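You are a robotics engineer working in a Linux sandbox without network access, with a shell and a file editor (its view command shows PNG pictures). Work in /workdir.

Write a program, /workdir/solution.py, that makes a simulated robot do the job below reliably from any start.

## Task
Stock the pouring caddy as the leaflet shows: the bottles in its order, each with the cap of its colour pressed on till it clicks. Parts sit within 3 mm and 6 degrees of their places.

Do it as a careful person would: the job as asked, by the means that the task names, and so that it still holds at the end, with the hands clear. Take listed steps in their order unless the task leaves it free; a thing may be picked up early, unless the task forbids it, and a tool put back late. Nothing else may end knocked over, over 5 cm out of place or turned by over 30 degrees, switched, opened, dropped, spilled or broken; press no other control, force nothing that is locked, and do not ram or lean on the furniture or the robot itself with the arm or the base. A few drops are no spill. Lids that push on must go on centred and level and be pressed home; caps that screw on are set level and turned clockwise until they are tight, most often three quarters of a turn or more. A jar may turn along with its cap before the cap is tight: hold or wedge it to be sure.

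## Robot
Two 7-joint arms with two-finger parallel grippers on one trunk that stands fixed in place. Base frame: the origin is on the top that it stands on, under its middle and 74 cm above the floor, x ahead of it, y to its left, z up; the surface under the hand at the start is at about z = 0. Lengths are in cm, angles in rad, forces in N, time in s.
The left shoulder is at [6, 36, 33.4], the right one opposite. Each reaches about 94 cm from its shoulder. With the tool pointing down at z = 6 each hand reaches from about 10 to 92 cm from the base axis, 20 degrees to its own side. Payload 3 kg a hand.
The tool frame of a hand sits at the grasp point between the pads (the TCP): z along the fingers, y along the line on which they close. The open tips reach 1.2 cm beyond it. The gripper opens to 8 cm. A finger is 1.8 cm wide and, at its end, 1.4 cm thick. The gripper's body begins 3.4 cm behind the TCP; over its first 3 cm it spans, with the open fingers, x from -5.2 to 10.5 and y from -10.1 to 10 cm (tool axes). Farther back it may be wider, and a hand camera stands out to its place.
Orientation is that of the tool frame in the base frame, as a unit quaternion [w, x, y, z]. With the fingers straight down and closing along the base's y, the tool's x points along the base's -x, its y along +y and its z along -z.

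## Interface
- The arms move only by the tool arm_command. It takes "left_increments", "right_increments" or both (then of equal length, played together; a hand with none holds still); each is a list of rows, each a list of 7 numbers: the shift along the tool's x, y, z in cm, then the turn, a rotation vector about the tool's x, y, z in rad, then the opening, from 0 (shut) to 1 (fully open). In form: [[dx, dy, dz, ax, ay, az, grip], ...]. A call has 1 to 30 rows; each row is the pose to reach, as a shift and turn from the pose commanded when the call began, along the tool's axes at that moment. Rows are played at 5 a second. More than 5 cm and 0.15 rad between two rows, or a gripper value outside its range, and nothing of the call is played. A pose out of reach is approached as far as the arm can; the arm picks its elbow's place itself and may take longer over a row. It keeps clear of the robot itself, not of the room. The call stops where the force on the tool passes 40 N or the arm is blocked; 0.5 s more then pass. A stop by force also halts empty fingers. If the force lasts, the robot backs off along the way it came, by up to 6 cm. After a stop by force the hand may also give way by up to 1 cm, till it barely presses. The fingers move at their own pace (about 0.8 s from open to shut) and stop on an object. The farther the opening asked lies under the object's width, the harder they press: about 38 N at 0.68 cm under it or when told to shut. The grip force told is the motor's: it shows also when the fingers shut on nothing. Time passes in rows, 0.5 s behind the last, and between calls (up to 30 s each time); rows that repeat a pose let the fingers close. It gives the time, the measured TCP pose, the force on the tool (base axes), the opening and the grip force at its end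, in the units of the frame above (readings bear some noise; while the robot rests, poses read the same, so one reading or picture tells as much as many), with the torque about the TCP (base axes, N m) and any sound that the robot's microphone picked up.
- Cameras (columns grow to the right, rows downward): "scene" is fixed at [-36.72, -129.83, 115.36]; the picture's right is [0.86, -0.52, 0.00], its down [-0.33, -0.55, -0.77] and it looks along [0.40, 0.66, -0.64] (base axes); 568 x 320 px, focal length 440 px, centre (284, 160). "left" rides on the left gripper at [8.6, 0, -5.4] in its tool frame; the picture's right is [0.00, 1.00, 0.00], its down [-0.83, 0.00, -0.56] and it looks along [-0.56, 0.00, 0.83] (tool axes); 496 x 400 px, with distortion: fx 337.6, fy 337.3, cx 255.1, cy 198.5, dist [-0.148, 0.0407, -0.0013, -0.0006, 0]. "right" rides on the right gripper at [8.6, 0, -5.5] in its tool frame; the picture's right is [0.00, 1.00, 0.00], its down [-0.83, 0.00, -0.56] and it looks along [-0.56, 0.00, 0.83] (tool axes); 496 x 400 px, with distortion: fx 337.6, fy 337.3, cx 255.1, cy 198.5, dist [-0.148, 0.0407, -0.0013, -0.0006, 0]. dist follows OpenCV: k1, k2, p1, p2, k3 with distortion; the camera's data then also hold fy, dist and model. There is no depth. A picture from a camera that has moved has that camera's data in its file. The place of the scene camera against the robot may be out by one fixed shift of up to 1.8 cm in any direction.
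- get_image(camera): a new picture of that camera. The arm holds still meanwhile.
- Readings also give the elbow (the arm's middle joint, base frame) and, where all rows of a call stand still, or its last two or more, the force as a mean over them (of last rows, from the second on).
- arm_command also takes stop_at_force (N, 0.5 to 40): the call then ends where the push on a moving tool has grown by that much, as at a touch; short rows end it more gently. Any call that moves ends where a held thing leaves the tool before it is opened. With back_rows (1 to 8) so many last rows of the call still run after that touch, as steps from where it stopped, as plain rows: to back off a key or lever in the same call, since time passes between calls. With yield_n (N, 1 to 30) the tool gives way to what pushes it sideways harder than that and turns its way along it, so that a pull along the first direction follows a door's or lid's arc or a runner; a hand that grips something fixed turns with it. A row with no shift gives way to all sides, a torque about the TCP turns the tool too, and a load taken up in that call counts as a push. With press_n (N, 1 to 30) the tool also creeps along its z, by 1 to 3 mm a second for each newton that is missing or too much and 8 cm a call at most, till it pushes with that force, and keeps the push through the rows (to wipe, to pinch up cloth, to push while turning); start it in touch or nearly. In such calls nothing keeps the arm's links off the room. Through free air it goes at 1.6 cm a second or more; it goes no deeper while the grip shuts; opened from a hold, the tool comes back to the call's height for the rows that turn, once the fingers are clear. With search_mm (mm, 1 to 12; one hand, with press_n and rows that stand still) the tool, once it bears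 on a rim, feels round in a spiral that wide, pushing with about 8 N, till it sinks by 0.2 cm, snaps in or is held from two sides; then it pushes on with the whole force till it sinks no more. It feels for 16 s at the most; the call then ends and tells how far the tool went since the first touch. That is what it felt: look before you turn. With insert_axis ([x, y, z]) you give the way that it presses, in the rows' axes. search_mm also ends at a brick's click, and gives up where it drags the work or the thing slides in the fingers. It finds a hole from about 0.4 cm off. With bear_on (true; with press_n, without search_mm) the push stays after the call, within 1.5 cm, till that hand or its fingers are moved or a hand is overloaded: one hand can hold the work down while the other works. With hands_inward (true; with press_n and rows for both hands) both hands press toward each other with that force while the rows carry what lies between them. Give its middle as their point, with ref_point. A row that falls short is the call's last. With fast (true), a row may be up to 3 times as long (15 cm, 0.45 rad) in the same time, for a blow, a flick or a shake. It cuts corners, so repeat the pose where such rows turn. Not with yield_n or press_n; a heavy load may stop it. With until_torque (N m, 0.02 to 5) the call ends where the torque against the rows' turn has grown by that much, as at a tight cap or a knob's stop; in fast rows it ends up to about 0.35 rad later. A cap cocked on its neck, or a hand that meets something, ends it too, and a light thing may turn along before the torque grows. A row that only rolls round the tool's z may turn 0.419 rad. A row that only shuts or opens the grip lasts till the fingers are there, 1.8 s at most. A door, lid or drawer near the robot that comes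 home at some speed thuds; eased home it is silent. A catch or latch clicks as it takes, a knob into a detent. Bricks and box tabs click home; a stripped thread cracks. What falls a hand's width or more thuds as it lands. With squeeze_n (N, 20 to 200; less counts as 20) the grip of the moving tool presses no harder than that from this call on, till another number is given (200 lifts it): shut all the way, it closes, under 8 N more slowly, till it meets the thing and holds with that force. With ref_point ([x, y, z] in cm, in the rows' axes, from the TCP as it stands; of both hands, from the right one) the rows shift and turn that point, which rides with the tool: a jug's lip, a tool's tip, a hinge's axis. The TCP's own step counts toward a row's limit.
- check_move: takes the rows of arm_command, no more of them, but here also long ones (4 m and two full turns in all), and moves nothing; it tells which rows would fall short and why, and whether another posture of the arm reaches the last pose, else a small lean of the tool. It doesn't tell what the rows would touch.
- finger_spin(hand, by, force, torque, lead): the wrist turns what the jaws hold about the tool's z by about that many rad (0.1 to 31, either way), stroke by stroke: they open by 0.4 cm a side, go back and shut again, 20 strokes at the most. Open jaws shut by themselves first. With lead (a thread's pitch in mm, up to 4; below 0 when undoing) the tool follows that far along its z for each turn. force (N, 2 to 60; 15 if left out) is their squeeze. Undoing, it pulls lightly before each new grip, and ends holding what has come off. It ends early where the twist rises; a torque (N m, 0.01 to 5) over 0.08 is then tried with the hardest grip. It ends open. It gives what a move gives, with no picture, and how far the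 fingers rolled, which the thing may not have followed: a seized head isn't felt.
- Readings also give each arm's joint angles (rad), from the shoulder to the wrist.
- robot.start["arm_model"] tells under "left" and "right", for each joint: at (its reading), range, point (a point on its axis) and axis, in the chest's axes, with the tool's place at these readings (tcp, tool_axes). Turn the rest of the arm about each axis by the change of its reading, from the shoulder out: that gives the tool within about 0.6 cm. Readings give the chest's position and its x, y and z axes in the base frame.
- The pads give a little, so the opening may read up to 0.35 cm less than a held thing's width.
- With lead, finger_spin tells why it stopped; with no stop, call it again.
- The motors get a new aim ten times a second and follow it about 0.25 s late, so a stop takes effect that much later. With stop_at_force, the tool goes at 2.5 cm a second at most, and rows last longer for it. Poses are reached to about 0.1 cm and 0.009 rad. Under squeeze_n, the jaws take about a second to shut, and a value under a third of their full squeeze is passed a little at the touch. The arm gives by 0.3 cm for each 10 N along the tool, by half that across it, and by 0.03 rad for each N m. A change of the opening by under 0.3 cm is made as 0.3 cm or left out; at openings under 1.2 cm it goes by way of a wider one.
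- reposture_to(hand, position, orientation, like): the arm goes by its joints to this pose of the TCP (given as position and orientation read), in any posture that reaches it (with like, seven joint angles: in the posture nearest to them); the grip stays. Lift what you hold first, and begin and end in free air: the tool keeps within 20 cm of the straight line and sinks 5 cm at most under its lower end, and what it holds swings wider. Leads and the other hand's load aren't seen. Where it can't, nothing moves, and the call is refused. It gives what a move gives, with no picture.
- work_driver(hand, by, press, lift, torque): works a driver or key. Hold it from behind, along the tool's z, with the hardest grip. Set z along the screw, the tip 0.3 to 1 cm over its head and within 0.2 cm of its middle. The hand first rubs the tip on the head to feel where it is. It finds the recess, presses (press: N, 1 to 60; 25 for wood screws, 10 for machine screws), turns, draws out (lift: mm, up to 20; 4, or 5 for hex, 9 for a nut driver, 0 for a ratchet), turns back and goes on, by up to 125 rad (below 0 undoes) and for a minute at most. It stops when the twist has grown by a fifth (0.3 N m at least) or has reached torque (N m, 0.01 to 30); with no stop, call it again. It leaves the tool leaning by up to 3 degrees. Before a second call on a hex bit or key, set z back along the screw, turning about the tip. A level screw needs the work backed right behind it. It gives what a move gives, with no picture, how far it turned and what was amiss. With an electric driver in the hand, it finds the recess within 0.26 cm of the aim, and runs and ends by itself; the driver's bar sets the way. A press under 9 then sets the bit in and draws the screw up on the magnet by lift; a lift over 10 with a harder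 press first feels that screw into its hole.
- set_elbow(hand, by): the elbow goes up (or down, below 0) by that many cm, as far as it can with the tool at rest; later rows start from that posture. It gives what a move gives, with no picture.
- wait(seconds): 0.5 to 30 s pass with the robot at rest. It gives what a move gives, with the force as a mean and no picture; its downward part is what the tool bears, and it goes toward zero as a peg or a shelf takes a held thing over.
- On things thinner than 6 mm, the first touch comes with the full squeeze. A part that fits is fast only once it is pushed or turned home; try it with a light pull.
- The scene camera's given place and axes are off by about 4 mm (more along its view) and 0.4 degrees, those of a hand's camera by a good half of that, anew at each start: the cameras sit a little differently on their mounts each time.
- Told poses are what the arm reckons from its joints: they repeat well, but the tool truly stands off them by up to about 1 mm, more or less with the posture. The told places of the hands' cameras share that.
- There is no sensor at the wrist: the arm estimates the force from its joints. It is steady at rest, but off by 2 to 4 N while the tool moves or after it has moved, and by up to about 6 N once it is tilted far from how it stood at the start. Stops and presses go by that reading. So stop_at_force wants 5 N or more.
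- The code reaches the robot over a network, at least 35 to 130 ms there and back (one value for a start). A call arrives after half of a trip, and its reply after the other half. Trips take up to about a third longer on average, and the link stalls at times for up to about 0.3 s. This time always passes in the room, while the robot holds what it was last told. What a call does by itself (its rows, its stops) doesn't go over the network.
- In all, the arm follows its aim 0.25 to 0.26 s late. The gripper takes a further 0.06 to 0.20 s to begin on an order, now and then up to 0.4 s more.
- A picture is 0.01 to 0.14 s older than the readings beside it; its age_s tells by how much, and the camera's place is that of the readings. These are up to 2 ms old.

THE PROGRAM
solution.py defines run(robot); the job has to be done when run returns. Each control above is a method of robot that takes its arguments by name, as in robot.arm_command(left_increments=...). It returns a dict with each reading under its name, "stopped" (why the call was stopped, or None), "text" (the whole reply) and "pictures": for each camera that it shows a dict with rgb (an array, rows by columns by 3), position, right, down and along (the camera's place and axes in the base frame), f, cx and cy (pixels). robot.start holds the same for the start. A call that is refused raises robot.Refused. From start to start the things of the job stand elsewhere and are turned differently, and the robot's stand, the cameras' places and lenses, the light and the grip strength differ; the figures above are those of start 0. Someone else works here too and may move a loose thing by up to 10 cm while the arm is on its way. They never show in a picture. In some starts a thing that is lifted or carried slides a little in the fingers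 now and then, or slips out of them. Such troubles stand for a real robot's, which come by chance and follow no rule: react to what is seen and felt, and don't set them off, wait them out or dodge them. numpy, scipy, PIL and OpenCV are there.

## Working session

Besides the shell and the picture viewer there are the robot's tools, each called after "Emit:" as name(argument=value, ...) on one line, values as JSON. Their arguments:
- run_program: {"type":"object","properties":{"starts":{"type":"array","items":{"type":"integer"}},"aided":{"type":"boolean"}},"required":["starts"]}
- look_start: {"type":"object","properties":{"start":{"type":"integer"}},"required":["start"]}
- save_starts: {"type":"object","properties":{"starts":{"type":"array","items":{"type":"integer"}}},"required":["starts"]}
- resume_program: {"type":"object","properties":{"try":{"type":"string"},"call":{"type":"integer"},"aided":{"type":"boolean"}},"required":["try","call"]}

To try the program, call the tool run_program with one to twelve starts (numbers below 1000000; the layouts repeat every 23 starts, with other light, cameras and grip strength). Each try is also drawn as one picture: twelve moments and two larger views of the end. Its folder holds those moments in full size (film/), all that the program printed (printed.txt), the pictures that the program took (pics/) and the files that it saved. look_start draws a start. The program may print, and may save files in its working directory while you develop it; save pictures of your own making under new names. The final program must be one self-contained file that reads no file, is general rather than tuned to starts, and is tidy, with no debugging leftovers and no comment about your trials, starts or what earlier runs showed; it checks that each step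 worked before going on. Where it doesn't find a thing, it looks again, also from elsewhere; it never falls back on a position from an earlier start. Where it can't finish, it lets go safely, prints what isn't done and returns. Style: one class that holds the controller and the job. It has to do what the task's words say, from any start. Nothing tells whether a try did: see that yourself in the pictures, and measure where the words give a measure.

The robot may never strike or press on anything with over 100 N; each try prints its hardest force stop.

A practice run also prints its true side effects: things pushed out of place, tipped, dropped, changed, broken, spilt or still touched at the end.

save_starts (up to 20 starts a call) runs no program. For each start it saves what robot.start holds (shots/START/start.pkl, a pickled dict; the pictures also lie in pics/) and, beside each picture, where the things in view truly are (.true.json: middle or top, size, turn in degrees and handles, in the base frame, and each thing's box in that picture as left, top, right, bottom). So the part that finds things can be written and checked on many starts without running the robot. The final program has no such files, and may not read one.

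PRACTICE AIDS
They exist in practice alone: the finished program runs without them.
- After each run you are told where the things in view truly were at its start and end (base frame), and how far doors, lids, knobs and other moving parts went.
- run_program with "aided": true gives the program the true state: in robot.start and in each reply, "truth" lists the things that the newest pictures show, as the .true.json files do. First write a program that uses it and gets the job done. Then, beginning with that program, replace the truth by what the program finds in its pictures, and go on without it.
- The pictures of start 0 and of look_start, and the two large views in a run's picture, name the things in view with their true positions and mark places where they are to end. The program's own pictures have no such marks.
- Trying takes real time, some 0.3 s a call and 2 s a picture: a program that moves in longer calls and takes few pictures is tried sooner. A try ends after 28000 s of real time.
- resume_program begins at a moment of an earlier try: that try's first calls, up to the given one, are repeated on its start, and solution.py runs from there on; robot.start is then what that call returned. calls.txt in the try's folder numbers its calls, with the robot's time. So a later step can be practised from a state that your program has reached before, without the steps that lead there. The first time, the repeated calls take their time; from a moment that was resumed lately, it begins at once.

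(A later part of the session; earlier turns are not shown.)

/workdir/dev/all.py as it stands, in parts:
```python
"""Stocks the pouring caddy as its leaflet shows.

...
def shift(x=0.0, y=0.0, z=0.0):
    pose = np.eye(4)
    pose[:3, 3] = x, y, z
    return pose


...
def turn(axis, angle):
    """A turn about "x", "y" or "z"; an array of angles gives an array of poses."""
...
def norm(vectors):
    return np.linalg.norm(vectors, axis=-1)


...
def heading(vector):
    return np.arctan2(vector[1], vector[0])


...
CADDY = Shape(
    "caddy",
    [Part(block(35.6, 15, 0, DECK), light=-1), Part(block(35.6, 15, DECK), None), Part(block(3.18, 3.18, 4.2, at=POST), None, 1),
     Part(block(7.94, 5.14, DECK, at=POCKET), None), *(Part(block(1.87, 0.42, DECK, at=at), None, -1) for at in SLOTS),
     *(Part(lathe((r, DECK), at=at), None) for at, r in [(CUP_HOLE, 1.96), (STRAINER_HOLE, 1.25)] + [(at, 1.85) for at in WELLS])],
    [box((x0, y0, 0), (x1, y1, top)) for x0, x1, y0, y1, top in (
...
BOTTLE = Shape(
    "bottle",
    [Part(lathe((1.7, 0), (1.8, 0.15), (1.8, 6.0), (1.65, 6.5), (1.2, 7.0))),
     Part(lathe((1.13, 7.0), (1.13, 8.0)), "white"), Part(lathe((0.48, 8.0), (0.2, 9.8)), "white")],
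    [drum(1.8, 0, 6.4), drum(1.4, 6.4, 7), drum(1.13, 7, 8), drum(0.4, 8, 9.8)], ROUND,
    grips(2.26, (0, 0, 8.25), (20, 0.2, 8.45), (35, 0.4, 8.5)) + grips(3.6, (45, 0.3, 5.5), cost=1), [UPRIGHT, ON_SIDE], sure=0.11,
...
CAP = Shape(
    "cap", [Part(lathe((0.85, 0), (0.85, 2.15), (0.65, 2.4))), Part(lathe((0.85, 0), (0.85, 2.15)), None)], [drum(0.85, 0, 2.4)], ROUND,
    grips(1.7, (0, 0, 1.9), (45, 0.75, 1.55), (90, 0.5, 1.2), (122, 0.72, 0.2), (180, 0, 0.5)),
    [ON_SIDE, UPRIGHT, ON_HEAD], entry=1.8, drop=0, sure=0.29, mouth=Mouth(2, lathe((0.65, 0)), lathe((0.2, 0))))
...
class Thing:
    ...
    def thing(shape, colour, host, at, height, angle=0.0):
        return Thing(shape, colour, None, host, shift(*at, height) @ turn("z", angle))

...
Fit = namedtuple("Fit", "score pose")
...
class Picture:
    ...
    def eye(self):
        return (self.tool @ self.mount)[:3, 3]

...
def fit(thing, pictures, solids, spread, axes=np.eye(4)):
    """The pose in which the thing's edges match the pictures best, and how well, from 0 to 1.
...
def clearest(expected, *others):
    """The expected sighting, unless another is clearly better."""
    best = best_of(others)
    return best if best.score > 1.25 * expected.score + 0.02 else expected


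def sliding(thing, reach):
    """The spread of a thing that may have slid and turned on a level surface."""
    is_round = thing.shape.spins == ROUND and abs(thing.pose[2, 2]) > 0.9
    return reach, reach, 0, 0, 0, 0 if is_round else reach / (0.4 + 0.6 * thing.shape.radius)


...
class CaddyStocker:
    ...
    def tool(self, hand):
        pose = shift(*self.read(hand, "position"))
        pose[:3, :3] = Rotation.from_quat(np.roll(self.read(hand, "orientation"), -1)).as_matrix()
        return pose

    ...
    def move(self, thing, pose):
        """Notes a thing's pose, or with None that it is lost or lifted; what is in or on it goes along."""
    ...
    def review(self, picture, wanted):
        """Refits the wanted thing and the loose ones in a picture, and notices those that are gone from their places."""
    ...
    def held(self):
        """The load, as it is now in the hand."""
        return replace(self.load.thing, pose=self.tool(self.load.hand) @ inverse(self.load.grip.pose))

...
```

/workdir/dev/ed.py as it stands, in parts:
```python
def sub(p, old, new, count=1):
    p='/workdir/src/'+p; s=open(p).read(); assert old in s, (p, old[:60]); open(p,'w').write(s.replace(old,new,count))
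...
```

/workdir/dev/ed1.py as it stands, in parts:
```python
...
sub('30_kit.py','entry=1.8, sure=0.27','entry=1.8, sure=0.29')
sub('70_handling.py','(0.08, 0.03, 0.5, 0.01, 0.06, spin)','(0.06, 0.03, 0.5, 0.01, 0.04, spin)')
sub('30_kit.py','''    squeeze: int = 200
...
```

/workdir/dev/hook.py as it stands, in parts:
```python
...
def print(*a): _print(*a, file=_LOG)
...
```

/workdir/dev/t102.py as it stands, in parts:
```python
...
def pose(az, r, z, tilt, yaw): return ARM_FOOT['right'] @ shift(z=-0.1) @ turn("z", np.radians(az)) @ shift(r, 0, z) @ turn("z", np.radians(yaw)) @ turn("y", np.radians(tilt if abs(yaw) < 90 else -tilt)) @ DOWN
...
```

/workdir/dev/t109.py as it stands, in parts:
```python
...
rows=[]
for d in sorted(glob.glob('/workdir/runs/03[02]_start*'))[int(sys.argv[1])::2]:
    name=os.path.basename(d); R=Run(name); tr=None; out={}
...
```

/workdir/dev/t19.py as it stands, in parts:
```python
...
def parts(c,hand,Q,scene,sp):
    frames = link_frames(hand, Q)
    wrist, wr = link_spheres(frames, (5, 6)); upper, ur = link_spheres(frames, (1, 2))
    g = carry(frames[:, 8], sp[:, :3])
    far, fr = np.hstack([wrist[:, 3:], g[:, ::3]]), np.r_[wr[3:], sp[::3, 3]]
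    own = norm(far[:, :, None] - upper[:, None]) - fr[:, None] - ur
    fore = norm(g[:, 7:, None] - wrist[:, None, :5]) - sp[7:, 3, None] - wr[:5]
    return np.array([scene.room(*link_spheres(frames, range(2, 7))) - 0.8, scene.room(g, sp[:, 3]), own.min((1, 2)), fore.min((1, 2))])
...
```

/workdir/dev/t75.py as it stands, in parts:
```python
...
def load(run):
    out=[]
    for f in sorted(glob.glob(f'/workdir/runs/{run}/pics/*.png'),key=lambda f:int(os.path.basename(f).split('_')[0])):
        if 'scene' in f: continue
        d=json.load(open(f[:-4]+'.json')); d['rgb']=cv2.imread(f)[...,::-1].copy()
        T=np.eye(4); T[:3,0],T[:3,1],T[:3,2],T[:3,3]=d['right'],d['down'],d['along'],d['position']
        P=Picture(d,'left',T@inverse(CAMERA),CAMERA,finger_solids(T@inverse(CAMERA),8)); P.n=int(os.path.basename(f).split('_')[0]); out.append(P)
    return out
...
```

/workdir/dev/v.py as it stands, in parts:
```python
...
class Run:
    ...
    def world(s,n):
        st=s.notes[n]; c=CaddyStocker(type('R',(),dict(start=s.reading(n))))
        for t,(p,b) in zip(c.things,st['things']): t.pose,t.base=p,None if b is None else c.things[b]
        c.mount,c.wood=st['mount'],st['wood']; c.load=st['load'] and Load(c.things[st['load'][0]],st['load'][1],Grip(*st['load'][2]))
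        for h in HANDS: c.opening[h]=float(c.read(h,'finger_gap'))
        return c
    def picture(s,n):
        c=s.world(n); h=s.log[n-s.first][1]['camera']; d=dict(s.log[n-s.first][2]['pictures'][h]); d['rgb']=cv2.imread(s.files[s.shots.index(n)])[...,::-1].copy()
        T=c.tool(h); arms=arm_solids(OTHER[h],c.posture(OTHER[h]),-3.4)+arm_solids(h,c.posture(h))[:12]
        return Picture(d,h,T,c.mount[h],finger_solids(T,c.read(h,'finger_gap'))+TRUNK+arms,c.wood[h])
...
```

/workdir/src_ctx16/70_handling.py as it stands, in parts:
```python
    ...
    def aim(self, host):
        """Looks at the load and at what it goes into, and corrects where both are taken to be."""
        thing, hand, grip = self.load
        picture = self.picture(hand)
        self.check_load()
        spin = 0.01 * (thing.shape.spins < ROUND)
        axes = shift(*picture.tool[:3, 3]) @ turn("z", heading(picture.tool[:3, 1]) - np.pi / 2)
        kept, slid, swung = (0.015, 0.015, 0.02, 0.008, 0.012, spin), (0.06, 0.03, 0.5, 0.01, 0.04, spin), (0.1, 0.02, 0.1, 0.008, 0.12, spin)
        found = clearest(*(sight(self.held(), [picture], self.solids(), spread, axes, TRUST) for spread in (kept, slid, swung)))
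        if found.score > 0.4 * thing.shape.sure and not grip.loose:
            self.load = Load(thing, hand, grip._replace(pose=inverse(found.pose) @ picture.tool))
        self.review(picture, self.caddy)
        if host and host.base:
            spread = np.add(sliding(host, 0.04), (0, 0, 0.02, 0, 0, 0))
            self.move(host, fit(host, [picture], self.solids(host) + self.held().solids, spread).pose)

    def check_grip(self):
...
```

```bash
cd /workdir/dev; cat > t110.py <<'E'
"apparent height of each of the caddy's parts, with its true xy"
from v import *
out={}
for d in sorted(glob.glob('/workdir/runs/03[02]_start*'))[::2]:
    name=os.path.basename(d); R=Run(name); tr=None
    for i,(nm,kw,r) in enumerate(R.log):
        n=i+R.first
        if isinstance(r,dict) and r.get('truth'):
            for t in r['truth']:
                if t['name']=='pouring caddy': tr=t
        if n in R.notes and tr and R.notes[n]['load'] and R.notes[n]['things'][0][0] is not None and n<1000:
            c=R.world(n)
            if c.load.hand!=kw.get('camera') or c.load.thing.shape is not CAP or norm((c.held().pose-c.load.thing.goal)[:2,3])>4: continue
            P=R.picture(n); t=c.caddy; true=shift(*tr['centre'][:2])@turn('z',np.radians(tr['yaw']))
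            c.move(t,true)
            solids=c.solids(t)+c.held().solids
            for nm,idx in (('top',[1]),('post',[2]),('pocket',[3]),('slots',[4,5]),('holes',[6,7]),('wells',range(8,14))):
                f=fit(Thing(replace(CADDY,parts=[CADDY.parts[k] for k in idx]),'brown',true),[P],solids,(0.03,0.03,0.15,0,0,0.003))
                if f.score>0.3: out.setdefault(nm,[]).append(f.pose[2,3])
for k,v in out.items(): print(k,len(v),np.percentile(v,(25,50,75)).round(2))
E
export OMP_NUM_THREADS=1 OPENBLAS_NUM_THREADS=1; python3 t110.py; grep -n "DECK" ../src/*.py | cut -c1-90
```

```text
top 115 [-0.17 -0.13 -0.06]
post 54 [-0.19 -0.13 -0.07]
pocket 80 [-0.16 -0.11 -0.05]
holes 81 [-0.16 -0.12 -0.06]
wells 51 [-0.18 -0.14 -0.09]
slots 19 [-0.17 -0.1  -0.05]
../src/30_kit.py:165:DECK, FLOOR, RACK_TOP = 3.2, 1.1, 2.5
../src/30_kit.py:166:SURFACES = np.array([0, RACK_TOP, DECK])
../src/30_kit.py:176:    [Part(block(35.6, 15, 0, DECK), light=-1), Part(block(35.6, 15, D
../src/30_kit.py:177:     Part(block(7.94, 5.14, DECK, at=POCKET), None), *(Part(block(1.8
../src/30_kit.py:178:     *(Part(lathe((r, DECK), at=at), None) for at, r in [(CUP_HOLE, 1
../src/30_kit.py:180:        (-7.83, 17.8, -7.5, 7.5, DECK), (-17.8, -7, -0.83, 7.5, DECK)
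../src/30_kit.py:275:            thing(CANVAS, "black", caddy, POST, DECK), thing(STRAINER
```

```bash
cd /workdir/dev; cat > t111.py <<'E'
"host fit variants at cap aims"
from v import *
rows=[]
for d in sorted(glob.glob('/workdir/runs/03[02]_start*'))[int(sys.argv[1])::2]:
    name=os.path.basename(d); R=Run(name); tr={}
    for i,(nm,kw,r) in enumerate(R.log):
        n=i+R.first
        if isinstance(r,dict) and r.get('truth'): tr.update({t['name']:t for t in r['truth']})
        if n in R.notes and R.notes[n]['load'] and R.notes[n]['things'][0][0] is not None and n<1000:
            c=R.world(n)
            if c.load.hand!=kw.get('camera') or c.load.thing.host is c.caddy or c.load.thing.host.pose is None or norm((c.held().pose-c.load.thing.goal)[:2,3])>4: continue
            P=R.picture(n); b=c.load.thing.host
            true=np.array(tr[f'{b.colour} paint bottle' if b.shape is BOTTLE else 'split cup']['centre'][:2])
            A=turn('z',heading(P.tool[:3,1])-np.pi/2)[:2,:2]; A=A*np.sign(A[:,0]@(true-P.eye[:2]))
            row=[b.shape is BOTTLE,(c.held().pose-c.load.thing.goal)[2,3]]
            for rev in (0,1):
                if rev:
                    try: c.review(P,c.caddy)
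                    except Setback: pass
                if b.pose is None: break
                S=c.solids(b)+c.held().solids
                F=[fit(b,[P],S,np.add(sliding(b,s),(0,0,0.02,0,0,0))) for s in (0.04,0.2)]
                for f in (Fit(0,b.pose),*F,clearest(*F)): row+=list((f.pose[:2,3]-true)@A)
            else: rows.append(row)
pickle.dump(rows,open(f'/tmp/t111_{sys.argv[1]}.pkl','wb'))
E
export OMP_NUM_THREADS=1 OPENBLAS_NUM_THREADS=1; python3 t111.py 0 & python3 t111.py 1; wait; python3 - <<'E'
import pickle,numpy as np
np.set_printoptions(precision=2,suppress=True)
R=np.array([r for k in (0,1) for r in pickle.load(open(f'/tmp/t111_{k}.pkl','rb'))])
for nm,sel in (('cap hi',(R[:,0]==1)&(R[:,1]>2.4)),('cap lo',(R[:,0]==1)&(R[:,1]<=2.4)),('div',R[:,0]==0)):
  S=R[sel]; print(nm,len(S))
  for k,l in enumerate(['prior','narrow','wide','clearest']*2):
    E=S[:,2+2*k:4+2*k]; print('  ','rev' if k>3 else '   ',l.ljust(9),'mean',E.mean(0),'rms',np.sqrt((E**2).mean(0)),'max',np.abs(E).max(0),'>0.25:',(np.hypot(*E.T)>0.25).sum())
E
```

```text
cap hi 222
       prior     mean [-0.08 -0.01] rms [0.16 0.15] max [0.43 0.79] >0.25: 50
       narrow    mean [-0.06 -0.01] rms [0.12 0.12] max [0.35 0.78] >0.25: 25
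       wide      mean [-0.04  0.  ] rms [0.08 0.08] max [0.26 0.91] >0.25: 2
       clearest  mean [-0.07  0.  ] rms [0.11 0.07] max [0.35 0.78] >0.25: 10
   rev prior     mean [-0.11 -0.02] rms [0.18 0.13] max [0.47 0.58] >0.25: 58
   rev narrow    mean [-0.08 -0.01] rms [0.13 0.11] max [0.35 0.56] >0.25: 27
   rev wide      mean [-0.04  0.01] rms [0.08 0.05] max [0.25 0.14] >0.25: 1
   rev clearest  mean [-0.09  0.01] rms [0.13 0.05] max [0.35 0.12] >0.25: 12
cap lo 0<stdin>:7: RuntimeWarning: Mean of empty slice.
numpy/_core/_methods.py:136: RuntimeWarning: invalid value encountered in divide
  ret = um.true_divide(
Traceback (most recent call last):
  File "<stdin>", line 7, in <module>
ValueError: zero-size array to reduction operation maximum which has no identity
```

```bash
cd /workdir/dev; python3 - <<'E'
import pickle,numpy as np
np.set_printoptions(precision=2,suppress=True)
R=np.array([r for k in (0,1) for r in pickle.load(open(f'/tmp/t111_{k}.pkl','rb'))])
for nm,sel in (('div',R[:,0]==0),):
  S=R[sel]; print(nm,len(S))
  for k,l in enumerate(['prior','narrow','wide','clearest']*2):
    E=S[:,2+2*k:4+2*k]; print('  ','rev' if k>3 else '   ',l.ljust(9),'mean',E.mean(0),'rms',np.sqrt((E**2).mean(0)),'max',np.abs(E).max(0),'>0.25:',(np.hypot(*E.T)>0.25).sum())
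E
```

```text
div 72
       prior     mean [-0.02 -0.02] rms [0.08 0.07] max [0.19 0.23] >0.25: 0
       narrow    mean [-0.   -0.02] rms [0.06 0.05] max [0.15 0.17] >0.25: 0
       wide      mean [-0.   -0.02] rms [0.06 0.05] max [0.16 0.18] >0.25: 0
       clearest  mean [-0.   -0.02] rms [0.06 0.05] max [0.15 0.17] >0.25: 0
   rev prior     mean [-0.02 -0.02] rms [0.09 0.07] max [0.22 0.26] >0.25: 1
   rev narrow    mean [-0.   -0.02] rms [0.06 0.05] max [0.16 0.18] >0.25: 0
   rev wide      mean [-0.   -0.02] rms [0.06 0.05] max [0.16 0.18] >0.25: 0
   rev clearest  mean [-0.   -0.02] rms [0.06 0.05] max [0.16 0.18] >0.25: 0
```

```bash
cd /workdir/dev; cat > /tmp/e.py <<'E'
from ed import *
sub('70_handling.py','''            spread = np.add(sliding(host, 0.04), (0, 0, 0.02, 0, 0, 0))
            self.move(host, fit(host, [picture], self.solids(host) + self.held().solids, spread).pose)
''','''            self.move(host, fit(host, [picture], self.solids(host) + self.held().solids, (0.2, 0.2, 0.02, 0, 0, spin)).pose)
''')
E
cat ed.py | head -12; PYTHONPATH=.:$PYTHONPATH python3 /tmp/e.py; export OMP_NUM_THREADS=1; python3 v.py 032_start108 250,253,262 3 1.0 draw; sed -n '/\[244\] settle/,/\[250\]/p' ../runs/032_start108/log.txt | cut -c1-200; grep -B8 '\[244\] settle' ../runs/032_start108/log.txt | grep pick | cut -c1-200
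```

```text
def sub(p, old, new, count=1):
    p='/workdir/src/'+p; s=open(p).read(); assert old in s, (p, old[:60]); open(p,'w').write(s.replace(old,new,count))
def cut(p, a, b, new):
    p='/workdir/src/'+p; s=open(p).read(); i=s.index(a); j=s.index(b,i) if b else len(s); open(p,'w').write(s[:i]+new+s[j:])
  [244] settle x0 miss [ 0.05 -0.03  0.08] rot [0.07 0.02 0.14] yellow bottle err [-0.01 -0.    0.  ] tilt 0
  [246] put seat [35.67  0.73  1.1 ] cost 3.4 q[0.57 0.19 0.17 2.11 0.37 1.34 0.55]
  [250] resight brown caddy 0.65 d [0.08 0.13 0.   0.   0.   0.21]
  [231] pick yellow bottle [21.95 34.31  4.9 ] right lean 35 w2.26 cost 4.2 q[1.01 0.87 0.27 1.11 0.36 1.42 1.12] cpu 1.3
```

View /workdir/pics/m.png

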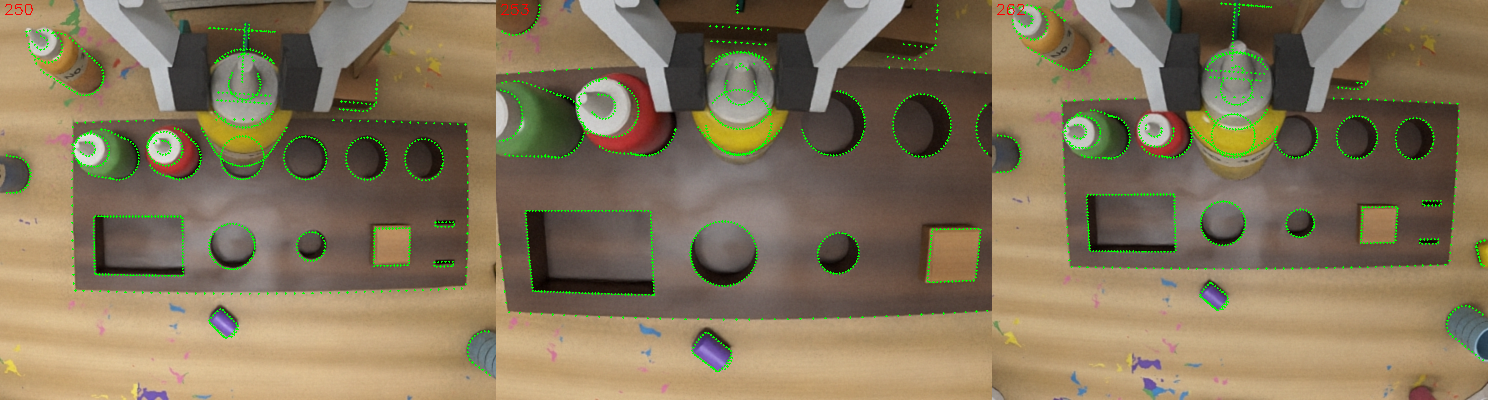

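```bash
cd /workdir; python3 dev/build.py dev; grep -n "0.2, 0.2, 0.02" solution.py | cut -c1-160
```

```text
2340 lines
1848:            self.move(host, fit(host, [picture], self.solids(host) + self.held().solids, (0.2, 0.2, 0.02, 0, 0, spin)).pose)
```

Emit:
run_program(starts=[139,140,141,143,144,145,146,147,148,149,150,151], aided=true)

```text
start 139: the program ran to its end; ended at 1321 s after 880 calls; force stops 0; side effects: none; picture: runs/033_start139/film.png
truly, at the start (base frame, cm): pouring caddy middle [30.9, -0.4, 2.1], turned -91.0 degrees; red paint bottle middle [47.4, 25.4, 4.9], turned 62.0 degrees; orange paint bottle middle [44.5, 37.0, 4.9], turned -86.0 degrees; green paint bottle middle [30.8, 23.0, 4.9], turned 165.0 degrees; purple paint bottle middle [48.2, 14.3, 4.9], turned 165.0 degrees; split cup middle [32.2, -25.5, 2.5], turned -130.0 degrees; cup divider middle [45.0, 7.4, 3.8], turned -76.0 degrees; paint stirrer middle [47.4, -2.1, 6.3], turned 14.0 degrees; cup divider middle [46.3, 2.5, 3.8], turned -76.0 degrees; paint stirrer middle [48.7, -7.0, 6.3], turned 14.0 degrees; measuring cup middle [31.4, -34.3, 2.4], turned 84.0 degrees; flower strainer middle [19.8, -43.1, 2.7], turned -74.0 degrees; small black canvas middle [41.7, -24.7, 0.9], turned -90.0 degrees; red spout cap middle [37.6, -49.0, 0.9], turned -101.0 degrees; orange spout cap middle [47.9, -14.5, 0.9], turned -1.0 degrees; yellow spout cap middle [19.1, -19.8, 0.9], turned 24.0 degrees
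truly, at the end (base frame, cm): pouring caddy middle [30.9, -0.4, 2.1], turned -91.0 degrees; red paint bottle middle [35.3, 7.6, 6.0], turned 120.0 degrees; orange paint bottle middle [34.9, -8.6, 6.0], turned -177.0 degrees; yellow paint bottle middle [35.2, 2.3, 6.0], turned 89.0 degrees; green paint bottle middle [35.4, 12.9, 6.0], turned 149.0 degrees; blue paint bottle middle [34.9, -13.9, 6.0], turned -180.0 degrees; purple paint bottle middle [35.1, -3.1, 6.0], turned 165.0 degrees; split cup middle [27.6, 11.4, 3.6], turned -91.0 degrees; cup divider middle [27.7, 10.1, 4.8], turned 89.0 degrees; paint stirrer middle [29.1, -15.9, 6.9], turned -91.0 degrees; cup divider middle [27.7, 12.7, 4.8], turned -91.0 degrees; paint stirrer middle [25.4, -15.8, 6.9], turned -91.0 degrees; measuring cup middle [27.6, 3.2, 3.5], turned -174.0 degrees; flower strainer middle [27.4, -3.6, 3.8], turned 90.0 degrees; small black canvas middle [27.3, -10.4, 4.0], turned 89.0 degrees; red spout cap middle [35.3, 7.6, 10.3], turned -45.0 degrees
not done: []
END calls 880 t=1321 real=1448 cpu=131

start 140: the program ran to its end; ended at 1399 s after 897 calls; force stops 0; side effects: none; picture: runs/033_start140/film.png
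truly, at the start (base frame, cm): pouring caddy middle [31.1, 48.1, 2.1], turned -92.0 degrees; red paint bottle middle [38.1, 77.1, 4.9], turned -12.0 degrees; orange paint bottle middle [45.6, 77.3, 4.9], turned -180.0 degrees; yellow paint bottle middle [41.5, 83.8, 4.9], turned -146.0 degrees; green paint bottle middle [26.9, 76.6, 4.9], turned -25.0 degrees; blue paint bottle middle [43.7, 67.7, 4.9], turned -48.0 degrees; split cup middle [43.7, 14.2, 2.5], turned -119.0 degrees; cup divider middle [44.7, 55.5, 3.8], turned -85.0 degrees; paint stirrer middle [45.5, 45.7, 6.3], turned 5.0 degrees; cup divider middle [45.1, 50.5, 3.8], turned -85.0 degrees; paint stirrer middle [46.0, 40.7, 6.3], turned 5.0 degrees; measuring cup middle [8.1, 12.0, 2.4], turned -166.0 degrees; flower strainer middle [31.5, 21.9, 2.7], turned -104.0 degrees; small black canvas middle [49.3, 32.5, 0.9], turned 175.0 degrees; orange spout cap middle [33.2, 5.5, 0.9], turned -27.0 degrees; yellow spout cap middle [54.6, 19.6, 0.9], turned -142.0 degrees
truly, at the end (base frame, cm): pouring caddy middle [31.0, 48.1, 2.1], turned -92.0 degrees; red paint bottle middle [35.5, 56.0, 6.0], turned 16.0 degrees; orange paint bottle middle [34.9, 39.9, 6.0], turned 148.0 degrees; yellow paint bottle middle [35.3, 50.7, 6.0], turned -103.0 degrees; green paint bottle middle [35.7, 61.5, 6.0], turned -57.0 degrees; blue paint bottle middle [34.7, 34.5, 6.0], turned -125.0 degrees; purple paint bottle middle [35.1, 45.2, 6.0], turned -7.0 degrees; split cup middle [28.1, 60.1, 3.6], turned -92.0 degrees; cup divider middle [28.0, 58.8, 4.8], turned -92.0 degrees; paint stirrer middle [28.9, 32.7, 6.9], turned -92.0 degrees; cup divider middle [28.1, 61.4, 4.8], turned -92.0 degrees; paint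 stirrer middle [25.0, 32.9, 6.9], turned 88.0 degrees; measuring cup middle [27.7, 51.9, 3.5], turned -63.0 degrees; flower strainer middle [27.5, 45.0, 3.8], turned 89.0 degrees; small black canvas middle [27.2, 38.3, 4.0], turned 178.0 degrees; red spout cap middle [35.5, 56.0, 10.3], turned -9.0 degrees
not done: []
END calls 897 t=1398 real=1528 cpu=151

start 141: the program ran to its end; ended at 1364 s after 900 calls; force stops 0; side effects: none; picture: runs/033_start141/film.png
truly, at the start (base frame, cm): pouring caddy middle [30.7, 36.8, 2.1], turned -90.0 degrees; red paint bottle middle [18.5, 34.1, 4.9], turned 135.0 degrees; yellow paint bottle middle [43.9, 56.6, 4.9], turned 69.0 degrees; green paint bottle middle [29.5, 71.3, 4.9], turned 109.0 degrees; blue paint bottle middle [52.3, 68.4, 4.9], turned 175.0 degrees; split cup middle [43.5, -7.8, 2.5], turned -19.0 degrees; cup divider middle [44.0, 44.5, 3.8], turned -90.0 degrees; paint stirrer middle [44.0, 34.7, 6.3], turned 0.0 degrees; cup divider middle [44.0, 39.5, 3.8], turned -90.0 degrees; paint stirrer middle [44.0, 29.7, 6.3], turned 0.0 degrees; measuring cup middle [50.2, 3.1, 2.4], turned 13.0 degrees; flower strainer middle [9.8, 20.0, 2.7], turned 77.0 degrees; small black canvas middle [34.8, 10.5, 0.9], turned -20.0 degrees; red spout cap middle [44.0, 22.8, 0.9], turned 161.0 degrees; orange spout cap middle [41.9, 14.5, 0.9], turned 91.0 degrees; yellow spout cap middle [12.9, 5.3, 0.9], turned 26.0 degrees
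truly, at the end (base frame, cm): pouring caddy middle [30.8, 36.8, 2.1], turned -90.0 degrees; red paint bottle middle [34.9, 44.9, 6.0], turned 75.0 degrees; orange paint bottle middle [35.0, 28.8, 6.0], turned -110.0 degrees; yellow paint bottle middle [35.1, 39.6, 6.0], turned 24.0 degrees; green paint bottle middle [34.9, 50.3, 6.0], turned 110.0 degrees; blue paint bottle middle [35.0, 23.4, 6.0], turned 85.0 degrees; purple paint bottle middle [35.0, 34.1, 6.0], turned -108.0 degrees; split cup middle [27.3, 48.6, 3.6], turned -90.0 degrees; cup divider middle [27.3, 47.4, 4.8], turned -89.0 degrees; paint stirrer middle [29.2, 21.3, 6.9], turned 90.0 degrees; cup divider middle [27.3, 49.9, 4.8], turned -90.0 degrees; paint stirrer middle [25.7, 21.3, 6.9], turned 90.0 degrees; measuring cup middle [27.3, 40.4, 3.5], turned -122.0 degrees; flower strainer middle [27.4, 33.6, 3.8], turned 167.0 degrees; small black canvas middle [27.5, 26.8, 4.0], turned -90.0 degrees; red spout cap middle [34.9, 44.9, 10.3], turned -141.0 degrees
not done: []
END calls 900 t=1364 real=1578 cpu=184

start 143: the program ran to its end; ended at 1839 s after 1121 calls; force stops 0; side effects: none; picture: runs/033_start143/film.png
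truly, at the start (base frame, cm): pouring caddy middle [19.4, 9.5, 2.1], turned 71.0 degrees; red paint bottle middle [40.0, 22.5, 4.9], turned 41.0 degrees; orange paint bottle middle [39.9, 49.4, 4.9], turned 165.0 degrees; yellow paint bottle middle [24.1, 47.2, 4.9], turned 29.0 degrees; green paint bottle middle [44.0, 32.8, 4.9], turned 95.0 degrees; blue paint bottle middle [35.4, 43.1, 4.9], turned 148.0 degrees; purple paint bottle middle [47.2, 20.3, 4.9], turned -59.0 degrees; split cup middle [49.4, -28.1, 2.5], turned -167.0 degrees; cup divider middle [47.6, 12.1, 3.8], turned -90.0 degrees; paint stirrer middle [47.6, 2.3, 6.3], turned 0.0 degrees; cup divider middle [47.6, 7.1, 3.8], turned -90.0 degrees; paint stirrer middle [47.5, -2.7, 6.3], turned 0.0 degrees; measuring cup middle [49.5, -17.9, 2.4], turned 30.0 degrees; flower strainer middle [37.6, -7.9, 2.7], turned 175.0 degrees; small black canvas middle [32.0, -20.5, 0.9], turned 64.0 degrees; red spout cap middle [38.2, 1.8, 0.9], turned -100.0 degrees
truly, at the end (base frame, cm): pouring caddy middle [19.4, 9.5, 2.1], turned 71.0 degrees; red paint bottle middle [12.7, 3.2, 6.0], turned 67.0 degrees; orange paint bottle middle [18.0, 18.5, 6.0], turned 116.0 degrees; yellow paint bottle middle [14.5, 8.4, 6.0], turned 100.0 degrees; green paint bottle middle [10.9, -1.8, 6.0], turned -179.0 degrees; blue paint bottle middle [19.8, 23.6, 6.0], turned -171.0 degrees; purple paint bottle middle [16.3, 13.5, 6.0], turned -34.0 degrees; split cup middle [18.8, -2.8, 3.6], turned 71.0 degrees; cup divider middle [19.2, -1.6, 4.8], turned 71.0 degrees; paint stirrer middle [26.0, 23.6, 6.9], turned 70.0 degrees; cup divider middle [18.3, -4.1, 4.8], turned 70.0 degrees; paint stirrer middle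 [29.4, 22.4, 6.9], turned 71.0 degrees; measuring cup middle [21.3, 5.0, 3.5], turned 84.0 degrees; flower strainer middle [23.7, 11.5, 3.8], turned -97.0 degrees; small black canvas middle [25.9, 17.8, 4.0], turned 71.0 degrees; red spout cap middle [12.7, 3.2, 10.3], turned 3.0 degrees
not done: []
END calls 1121 t=1839 real=2036 cpu=228

start 144: the program ran to its end; ended at 2222 s after 1544 calls; force stops 0; side effects: none; picture: runs/033_start144/film.png
truly, at the start (base frame, cm): pouring caddy middle [31.0, 17.0, 2.1], turned -90.0 degrees; red paint bottle middle [24.6, 43.1, 4.9], turned 9.0 degrees; orange paint bottle middle [18.0, 42.3, 4.9], turned -131.0 degrees; yellow paint bottle middle [35.9, 40.2, 4.9], turned -12.0 degrees; green paint bottle middle [52.6, 46.5, 4.9], turned 42.0 degrees; blue paint bottle middle [35.1, 57.2, 4.9], turned 49.0 degrees; purple paint bottle middle [46.2, 46.8, 4.9], turned 10.0 degrees; split cup middle [28.0, -12.3, 2.5], turned -166.0 degrees; cup divider middle [47.6, 25.5, 3.8], turned -102.0 degrees; paint stirrer middle [45.6, 16.0, 6.3], turned -12.0 degrees; cup divider middle [46.6, 20.7, 3.8], turned -102.0 degrees; paint stirrer middle [44.5, 11.1, 6.3], turned -12.0 degrees; measuring cup middle [23.7, -28.8, 2.4], turned 51.0 degrees; flower strainer middle [44.7, 2.3, 2.7], turned 46.0 degrees; small black canvas middle [53.1, -27.2, 0.9], turned -70.0 degrees; red spout cap middle [19.2, 16.3, 0.9], turned 142.0 degrees
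truly, at the end (base frame, cm): pouring caddy middle [30.9, 17.0, 2.1], turned -90.0 degrees; red paint bottle middle [35.1, 25.1, 6.0], turned -7.0 degrees; orange paint bottle middle [35.1, 8.9, 6.0], turned 109.0 degrees; yellow paint bottle middle [35.1, 19.8, 6.0], turned 3.0 degrees; green paint bottle middle [35.1, 30.4, 6.0], turned 72.0 degrees; blue paint bottle middle [35.2, 3.6, 6.0], turned -10.0 degrees; purple paint bottle middle [35.1, 14.4, 6.0], turned 26.0 degrees; split cup middle [27.5, 28.8, 3.6], turned 90.0 degrees; cup divider middle [27.6, 27.5, 4.8], turned -90.0 degrees; paint stirrer middle [29.4, 1.5, 6.9], turned -90.0 degrees; cup divider middle [27.5, 30.1, 4.8], turned -90.0 degrees; paint stirrer middle [25.7, 1.5, 6.9], turned -90.0 degrees; measuring cup middle [27.5, 20.7, 3.5], turned -144.0 degrees; flower strainer middle [27.5, 13.8, 3.8], turned 92.0 degrees; small black canvas middle [27.5, 7.0, 4.0], turned 0.0 degrees; red spout cap middle [35.1, 25.1, 10.3], turned 53.0 degrees
not done: []
END calls 1544 t=2222 real=2468 cpu=213

start 145: the program ran to its end; ended at 3254 s after 1730 calls; force stops 5, the hardest at 59 N; side effects: caddy split is still touched; picture: runs/033_start145/film.png
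truly, at the start (base frame, cm): pouring caddy middle [29.0, 14.2, 2.1], turned -92.0 degrees; red paint bottle middle [31.8, 37.8, 4.9], turned 86.0 degrees; orange paint bottle middle [24.9, 53.4, 4.9], turned -63.0 degrees; yellow paint bottle middle [49.5, 35.8, 4.9], turned 63.0 degrees; green paint bottle middle [7.3, 20.8, 4.9], turned 156.0 degrees; blue paint bottle middle [41.3, 36.6, 4.9], turned 19.0 degrees; purple paint bottle middle [36.3, 49.3, 4.9], turned 45.0 degrees; split cup middle [25.7, -11.4, 2.5], turned -119.0 degrees; cup divider middle [45.5, 24.2, 3.8], turned -87.0 degrees; paint stirrer middle [45.9, 14.4, 6.3], turned 3.0 degrees; cup divider middle [45.7, 19.2, 3.8], turned -87.0 degrees; paint stirrer middle [46.2, 9.4, 6.3], turned 3.0 degrees; measuring cup middle [34.9, -21.5, 2.4], turned -63.0 degrees; flower strainer middle [54.4, -9.9, 2.7], turned 79.0 degrees; small black canvas middle [42.6, -0.1, 0.9], turned 90.0 degrees; red spout cap middle [50.1, -4.3, 0.9], turned -15.0 degrees
truly, at the end (base frame, cm): pouring caddy middle [29.0, 14.2, 2.1], turned -92.0 degrees; red paint bottle middle [33.5, 22.3, 6.0], turned 96.0 degrees; orange paint bottle middle [33.0, 6.1, 6.0], turned 160.0 degrees; yellow paint bottle middle [33.2, 16.9, 6.0], turned 32.0 degrees; green paint bottle middle [33.6, 27.7, 6.0], turned 140.0 degrees; blue paint bottle middle [32.8, 0.7, 6.0], turned -28.0 degrees; purple paint bottle middle [33.1, 11.5, 6.0], turned -1.0 degrees; split cup middle [20.5, 88.1, 42.0], turned -151.0 degrees; cup divider middle [43.5, 36.0, 3.8], turned -80.0 degrees; paint stirrer middle [23.4, -1.1, 6.9], turned 88.0 degrees; cup divider middle [44.4, 31.1, 3.8], turned -80.0 degrees; paint stirrer middle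 [27.0, -1.2, 6.9], turned 88.0 degrees; measuring cup middle [25.8, 17.9, 3.5], turned 70.0 degrees; flower strainer middle [25.5, 11.1, 3.8], turned 107.0 degrees; small black canvas middle [25.3, 4.4, 4.0], turned -92.0 degrees; red spout cap middle [33.5, 22.3, 10.3], turned -13.0 degrees
not done: ['white split cup', 'teal divider', 'teal divider']
END calls 1730 t=3254 real=4046 cpu=889

start 146: the program ran to its end; ended at 1182 s after 783 calls; force stops 0; side effects: none; picture: runs/033_start146/film.png
truly, at the start (base frame, cm): pouring caddy middle [22.1, 8.5, 2.1], turned -113.0 degrees; red paint bottle middle [29.6, 46.3, 4.9], turned -75.0 degrees; orange paint bottle middle [49.0, 40.9, 4.9], turned -29.0 degrees; yellow paint bottle middle [41.9, 30.1, 4.9], turned -47.0 degrees; green paint bottle middle [41.9, 37.4, 4.9], turned 70.0 degrees; blue paint bottle middle [18.9, 34.7, 4.9], turned -102.0 degrees; purple paint bottle middle [40.7, 21.1, 4.9], turned -119.0 degrees; split cup middle [20.8, -36.4, 2.5], turned -130.0 degrees; cup divider middle [47.7, 13.4, 3.8], turned -86.0 degrees; paint stirrer middle [48.4, 3.7, 6.3], turned 4.0 degrees; cup divider middle [48.0, 8.5, 3.8], turned -86.0 degrees; paint stirrer middle [48.8, -1.3, 6.3], turned 4.0 degrees; measuring cup middle [40.0, -0.3, 2.4], turned -174.0 degrees; flower strainer middle [28.5, -24.4, 2.7], turned -130.0 degrees; small black canvas middle [8.8, -21.6, 0.9], turned 112.0 degrees; red spout cap middle [44.0, -9.9, 0.9], turned -143.0 degrees
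truly, at the end (base frame, cm): pouring caddy middle [22.2, 8.5, 2.1], turned -112.0 degrees; red paint bottle middle [29.1, 14.4, 6.0], turned -158.0 degrees; orange paint bottle middle [23.0, -0.6, 6.0], turned -97.0 degrees; yellow paint bottle middle [27.1, 9.4, 6.0], turned 155.0 degrees; green paint bottle middle [31.2, 19.3, 6.0], turned 18.0 degrees; blue paint bottle middle [20.9, -5.6, 6.0], turned -124.0 degrees; purple paint bottle middle [25.1, 4.4, 6.0], turned -111.0 degrees; split cup middle [23.6, 20.7, 3.6], turned -112.0 degrees; cup divider middle [23.1, 19.5, 4.8], turned 68.0 degrees; paint stirrer middle [14.8, -5.3, 6.9], turned -112.0 degrees; cup divider middle [24.1, 21.8, 4.8], turned 68.0 degrees; paint stirrer middle [11.5, -3.9, 6.9], turned -112.0 degrees; measuring cup middle [20.4, 13.0, 3.5], turned 148.0 degrees; flower strainer middle [17.9, 6.8, 3.8], turned -152.0 degrees; small black canvas middle [15.3, 0.5, 4.0], turned -22.0 degrees; red spout cap middle [29.1, 14.4, 10.3], turned -45.0 degrees
not done: []
END calls 783 t=1182 real=1319 cpu=111

start 147: the program ran to its end; ended at 1544 s after 982 calls; force stops 0; side effects: none; picture: runs/033_start147/film.png
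truly, at the start (base frame, cm): pouring caddy middle [25.9, 49.8, 2.1], turned -88.0 degrees; red paint bottle middle [8.9, 76.0, 4.9], turned 154.0 degrees; yellow paint bottle middle [27.5, 92.7, 4.9], turned 137.0 degrees; green paint bottle middle [29.8, 85.0, 4.9], turned -99.0 degrees; blue paint bottle middle [41.3, 78.5, 4.9], turned 81.0 degrees; purple paint bottle middle [16.7, 73.2, 4.9], turned 76.0 degrees; split cup middle [22.2, 6.1, 2.5], turned -103.0 degrees; cup divider middle [40.4, 55.5, 3.8], turned -93.0 degrees; paint stirrer middle [40.0, 45.7, 6.3], turned -3.0 degrees; cup divider middle [40.2, 50.5, 3.8], turned -93.0 degrees; paint stirrer middle [39.7, 40.7, 6.3], turned -3.0 degrees; measuring cup middle [6.5, 19.9, 2.4], turned -113.0 degrees; flower strainer middle [37.5, 8.8, 2.7], turned 120.0 degrees; small black canvas middle [34.8, 17.2, 0.9], turned 7.0 degrees; small blank canvas middle [32.5, -9.0, 0.9], turned -82.0 degrees
truly, at the end (base frame, cm): pouring caddy middle [25.9, 49.8, 2.1], turned -87.0 degrees; red paint bottle middle [29.7, 58.1, 6.0], turned 112.0 degrees; orange paint bottle middle [30.4, 41.9, 6.0], turned 24.0 degrees; yellow paint bottle middle [29.9, 52.7, 6.0], turned 140.0 degrees; green paint bottle middle [29.5, 63.4, 6.0], turned -126.0 degrees; blue paint bottle middle [30.7, 36.6, 6.0], turned 112.0 degrees; purple paint bottle middle [30.2, 47.3, 6.0], turned 19.0 degrees; split cup middle [22.0, 61.5, 3.6], turned 93.0 degrees; cup divider middle [22.0, 60.2, 4.8], turned -88.0 degrees; paint stirrer middle [25.1, 34.3, 6.9], turned 93.0 degrees; cup divider middle [21.9, 62.8, 4.8], turned -87.0 degrees; paint stirrer middle [21.4, 34.1, 6.9], turned 93.0 degrees; measuring cup middle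 [22.4, 53.3, 3.5], turned 69.0 degrees; flower strainer middle [22.7, 46.5, 3.8], turned -117.0 degrees; small black canvas middle [23.0, 39.7, 4.0], turned -87.0 degrees; red spout cap middle [29.7, 58.1, 10.3], turned 39.0 degrees
truly, parts that move: workshop door lever turns from 0 (shut) to 40 (open) degrees: -0 at the start, -0 to -0 on the way, -0 at the end
not done: []
END calls 982 t=1544 real=1777 cpu=184

start 148: the program ran to its end; ended at 1176 s after 815 calls; force stops 0; side effects: none; picture: runs/033_start148/film.png
truly, at the start (base frame, cm): pouring caddy middle [29.2, 12.0, 2.1], turned -91.0 degrees; red paint bottle middle [26.4, 35.3, 4.9], turned -122.0 degrees; orange paint bottle middle [40.8, 47.8, 4.9], turned 9.0 degrees; yellow paint bottle middle [57.8, 54.4, 4.9], turned 102.0 degrees; green paint bottle middle [36.7, 40.9, 4.9], turned 108.0 degrees; blue paint bottle middle [28.0, 58.6, 4.9], turned -6.0 degrees; purple paint bottle middle [43.0, 32.6, 4.9], turned 4.0 degrees; split cup middle [39.5, -26.8, 2.5], turned 115.0 degrees; cup divider middle [43.6, 22.8, 3.8], turned -85.0 degrees; paint stirrer middle [44.4, 13.1, 6.3], turned 5.0 degrees; cup divider middle [44.0, 17.9, 3.8], turned -85.0 degrees; paint stirrer middle [44.9, 8.1, 6.3], turned 5.0 degrees; measuring cup middle [10.3, 4.2, 2.4], turned -87.0 degrees; flower strainer middle [43.4, 0.9, 2.7], turned 85.0 degrees; small black canvas middle [47.0, -13.3, 0.9], turned -13.0 degrees; red spout cap middle [14.3, -16.4, 0.9], turned -122.0 degrees
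truly, at the end (base frame, cm): pouring caddy middle [29.2, 12.0, 2.1], turned -91.0 degrees; red paint bottle middle [33.6, 20.0, 6.0], turned 163.0 degrees; orange paint bottle middle [33.2, 3.9, 6.0], turned -112.0 degrees; yellow paint bottle middle [33.4, 14.7, 6.0], turned 41.0 degrees; green paint bottle middle [33.6, 25.5, 6.0], turned 76.0 degrees; blue paint bottle middle [33.2, -1.5, 6.0], turned 173.0 degrees; purple paint bottle middle [33.3, 9.3, 6.0], turned -29.0 degrees; split cup middle [26.0, 23.9, 3.6], turned 89.0 degrees; cup divider middle [26.0, 22.6, 4.8], turned -91.0 degrees; paint stirrer middle [27.3, -3.5, 6.9], turned 90.0 degrees; cup divider middle [26.1, 25.2, 4.8], turned -91.0 degrees; paint stirrer middle [23.8, -3.4, 6.9], turned 89.0 degrees; measuring cup middle [25.8, 15.6, 3.5], turned 77.0 degrees; flower strainer middle [25.7, 8.8, 3.8], turned 70.0 degrees; small black canvas middle [25.6, 2.1, 4.0], turned -1.0 degrees; red spout cap middle [33.6, 20.0, 10.3], turned -82.0 degrees
not done: []
END calls 815 t=1176 real=1336 cpu=110

start 149: the program ran to its end; ended at 3704 s after 2072 calls; force stops 1, the hardest at 40 N; side effects: none; picture: runs/033_start149/film.png
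truly, at the start (base frame, cm): pouring caddy middle [30.8, -6.4, 2.1], turned -94.0 degrees; red paint bottle middle [35.7, 32.4, 4.9], turned 73.0 degrees; orange paint bottle middle [20.3, 25.8, 4.9], turned 125.0 degrees; yellow paint bottle middle [42.4, 33.4, 4.9], turned -8.0 degrees; green paint bottle middle [32.0, 41.1, 4.9], turned 155.0 degrees; blue paint bottle middle [16.6, 12.1, 4.9], turned 180.0 degrees; purple paint bottle middle [31.3, 25.8, 4.9], turned 51.0 degrees; split cup middle [53.5, -32.5, 2.5], turned 103.0 degrees; cup divider middle [48.9, 6.5, 3.8], turned -100.0 degrees; paint stirrer middle [47.2, -3.1, 6.3], turned -10.0 degrees; cup divider middle [48.1, 1.6, 3.8], turned -100.0 degrees; paint stirrer middle [46.3, -8.0, 6.3], turned -10.0 degrees; measuring cup middle [23.5, -35.9, 2.4], turned -24.0 degrees; flower strainer middle [35.2, -30.8, 2.7], turned 120.0 degrees; small black canvas middle [46.0, -22.1, 0.9], turned -124.0 degrees; red spout cap middle [15.0, -3.8, 0.9], turned 60.0 degrees
truly, at the end (base frame, cm): pouring caddy middle [30.8, -6.4, 2.1], turned -94.0 degrees; red paint bottle middle [35.6, 1.4, 6.0], turned 98.0 degrees; orange paint bottle middle [34.4, -14.7, 6.0], turned 135.0 degrees; yellow paint bottle middle [35.2, -4.0, 6.0], turned 48.0 degrees; green paint bottle middle [35.9, 6.7, 6.0], turned 137.0 degrees; blue paint bottle middle [34.0, -20.2, 6.0], turned 142.0 degrees; purple paint bottle middle [34.9, -9.5, 6.0], turned -13.0 degrees; split cup middle [28.2, 5.6, 3.6], turned -94.0 degrees; cup divider middle [28.1, 4.3, 4.8], turned 86.0 degrees; paint stirrer middle [28.2, -21.8, 6.9], turned -94.0 degrees; cup divider middle [28.2, 6.9, 4.8], turned -94.0 degrees; paint stirrer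 middle [24.6, -21.5, 6.9], turned -94.0 degrees; measuring cup middle [27.7, -2.6, 3.5], turned 108.0 degrees; flower strainer middle [27.3, -9.4, 3.8], turned 176.0 degrees; small black canvas middle [26.8, -16.2, 4.0], turned -94.0 degrees; red spout cap middle [35.6, 1.4, 10.3], turned -42.0 degrees
not done: ['purple cap']
END calls 2072 t=3704 real=3805 cpu=967

start 150: the program ran to its end; ended at 1392 s after 926 calls; force stops 0; side effects: none; picture: runs/033_start150/film.png
truly, at the start (base frame, cm): pouring caddy middle [31.0, 17.0, 2.1], turned -90.0 degrees; red paint bottle middle [33.1, 50.2, 4.9], turned 122.0 degrees; orange paint bottle middle [47.9, 48.6, 4.9], turned -41.0 degrees; yellow paint bottle middle [14.9, 50.6, 4.9], turned -1.0 degrees; green paint bottle middle [29.7, 58.7, 4.9], turned 144.0 degrees; blue paint bottle middle [43.1, 37.1, 4.9], turned -32.0 degrees; purple paint bottle middle [20.8, 40.1, 4.9], turned 41.0 degrees; split cup middle [38.2, -16.1, 2.5], turned 63.0 degrees; cup divider middle [44.9, 23.2, 3.8], turned -91.0 degrees; paint stirrer middle [44.7, 13.4, 6.3], turned -1.0 degrees; cup divider middle [44.8, 18.2, 3.8], turned -91.0 degrees; paint stirrer middle [44.7, 8.4, 6.3], turned -1.0 degrees; measuring cup middle [23.5, -16.5, 2.4], turned -115.0 degrees; flower strainer middle [39.5, -29.7, 2.7], turned -177.0 degrees; small black canvas middle [14.4, -17.7, 0.9], turned 163.0 degrees; red spout cap middle [61.4, -14.6, 0.9], turned 179.0 degrees
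truly, at the end (base frame, cm): pouring caddy middle [31.0, 17.0, 2.1], turned -90.0 degrees; red paint bottle middle [35.1, 25.1, 6.0], turned 107.0 degrees; orange paint bottle middle [35.1, 8.9, 6.0], turned -86.0 degrees; yellow paint bottle middle [35.2, 19.8, 6.0], turned -166.0 degrees; green paint bottle middle [35.1, 30.5, 6.0], turned 114.0 degrees; blue paint bottle middle [35.1, 3.6, 6.0], turned -122.0 degrees; purple paint bottle middle [35.1, 14.3, 6.0], turned 11.0 degrees; split cup middle [27.6, 28.8, 3.6], turned -90.0 degrees; cup divider middle [27.6, 27.4, 4.8], turned -90.0 degrees; paint stirrer middle [29.4, 1.5, 6.9], turned -90.0 degrees; cup divider middle [27.6, 30.1, 4.8], turned -90.0 degrees; paint stirrer middle [25.9, 1.5, 6.9], turned 90.0 degrees; measuring cup middle [27.6, 20.6, 3.5], turned 50.0 degrees; flower strainer middle [27.5, 13.8, 3.8], turned 168.0 degrees; small black canvas middle [27.6, 7.0, 4.0], turned -90.0 degrees; red spout cap middle [35.1, 25.1, 10.3], turned -53.0 degrees
not done: []
END calls 926 t=1392 real=1542 cpu=169

start 151: the program ran to its end; ended at 1256 s after 830 calls; force stops 1, the hardest at 40 N; side effects: none; picture: runs/033_start151/film.png
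truly, at the start (base frame, cm): pouring caddy middle [30.4, 17.9, 2.1], turned -87.0 degrees; red paint bottle middle [42.7, 52.1, 4.9], turned 8.0 degrees; orange paint bottle middle [47.4, 40.5, 4.9], turned -174.0 degrees; yellow paint bottle middle [17.2, 45.6, 4.9], turned 93.0 degrees; green paint bottle middle [16.1, 4.6, 4.9], turned 123.0 degrees; blue paint bottle middle [38.8, 40.2, 4.9], turned -102.0 degrees; purple paint bottle middle [25.5, 41.8, 4.9], turned -177.0 degrees; split cup middle [47.0, 1.5, 2.5], turned 172.0 degrees; cup divider middle [45.6, 25.6, 3.8], turned -88.0 degrees; paint stirrer middle [46.0, 15.8, 6.3], turned 2.0 degrees; cup divider middle [45.8, 20.6, 3.8], turned -88.0 degrees; paint stirrer middle [46.2, 10.8, 6.3], turned 2.0 degrees; measuring cup middle [49.1, -5.7, 2.4], turned -28.0 degrees; flower strainer middle [33.0, -9.6, 2.7], turned -156.0 degrees; small black canvas middle [46.1, -18.3, 0.9], turned -167.0 degrees; red spout cap middle [3.8, -8.7, 0.9], turned -66.0 degrees
truly, at the end (base frame, cm): pouring caddy middle [30.4, 17.9, 2.1], turned -87.0 degrees; red paint bottle middle [34.0, 26.2, 6.0], turned 26.0 degrees; orange paint bottle middle [34.9, 10.1, 6.0], turned 99.0 degrees; yellow paint bottle middle [34.4, 21.0, 6.0], turned -99.0 degrees; green paint bottle middle [33.7, 31.6, 6.0], turned 127.0 degrees; blue paint bottle middle [35.2, 4.7, 6.0], turned -129.0 degrees; purple paint bottle middle [34.6, 15.5, 6.0], turned 96.0 degrees; split cup middle [26.3, 29.6, 3.6], turned -87.0 degrees; cup divider middle [26.3, 28.2, 4.8], turned -87.0 degrees; paint stirrer middle [29.6, 2.4, 6.9], turned 93.0 degrees; cup divider middle [26.2, 30.9, 4.8], turned -87.0 degrees; paint stirrer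 middle [26.2, 2.2, 6.9], turned 93.0 degrees; measuring cup middle [26.8, 21.3, 3.5], turned -38.0 degrees; flower strainer middle [27.2, 14.5, 3.8], turned -123.0 degrees; small black canvas middle [27.5, 7.8, 4.0], turned -177.0 degrees; red spout cap middle [34.0, 26.2, 10.3], turned 52.0 degrees
not done: []
END calls 830 t=1256 real=1362 cpu=125
```

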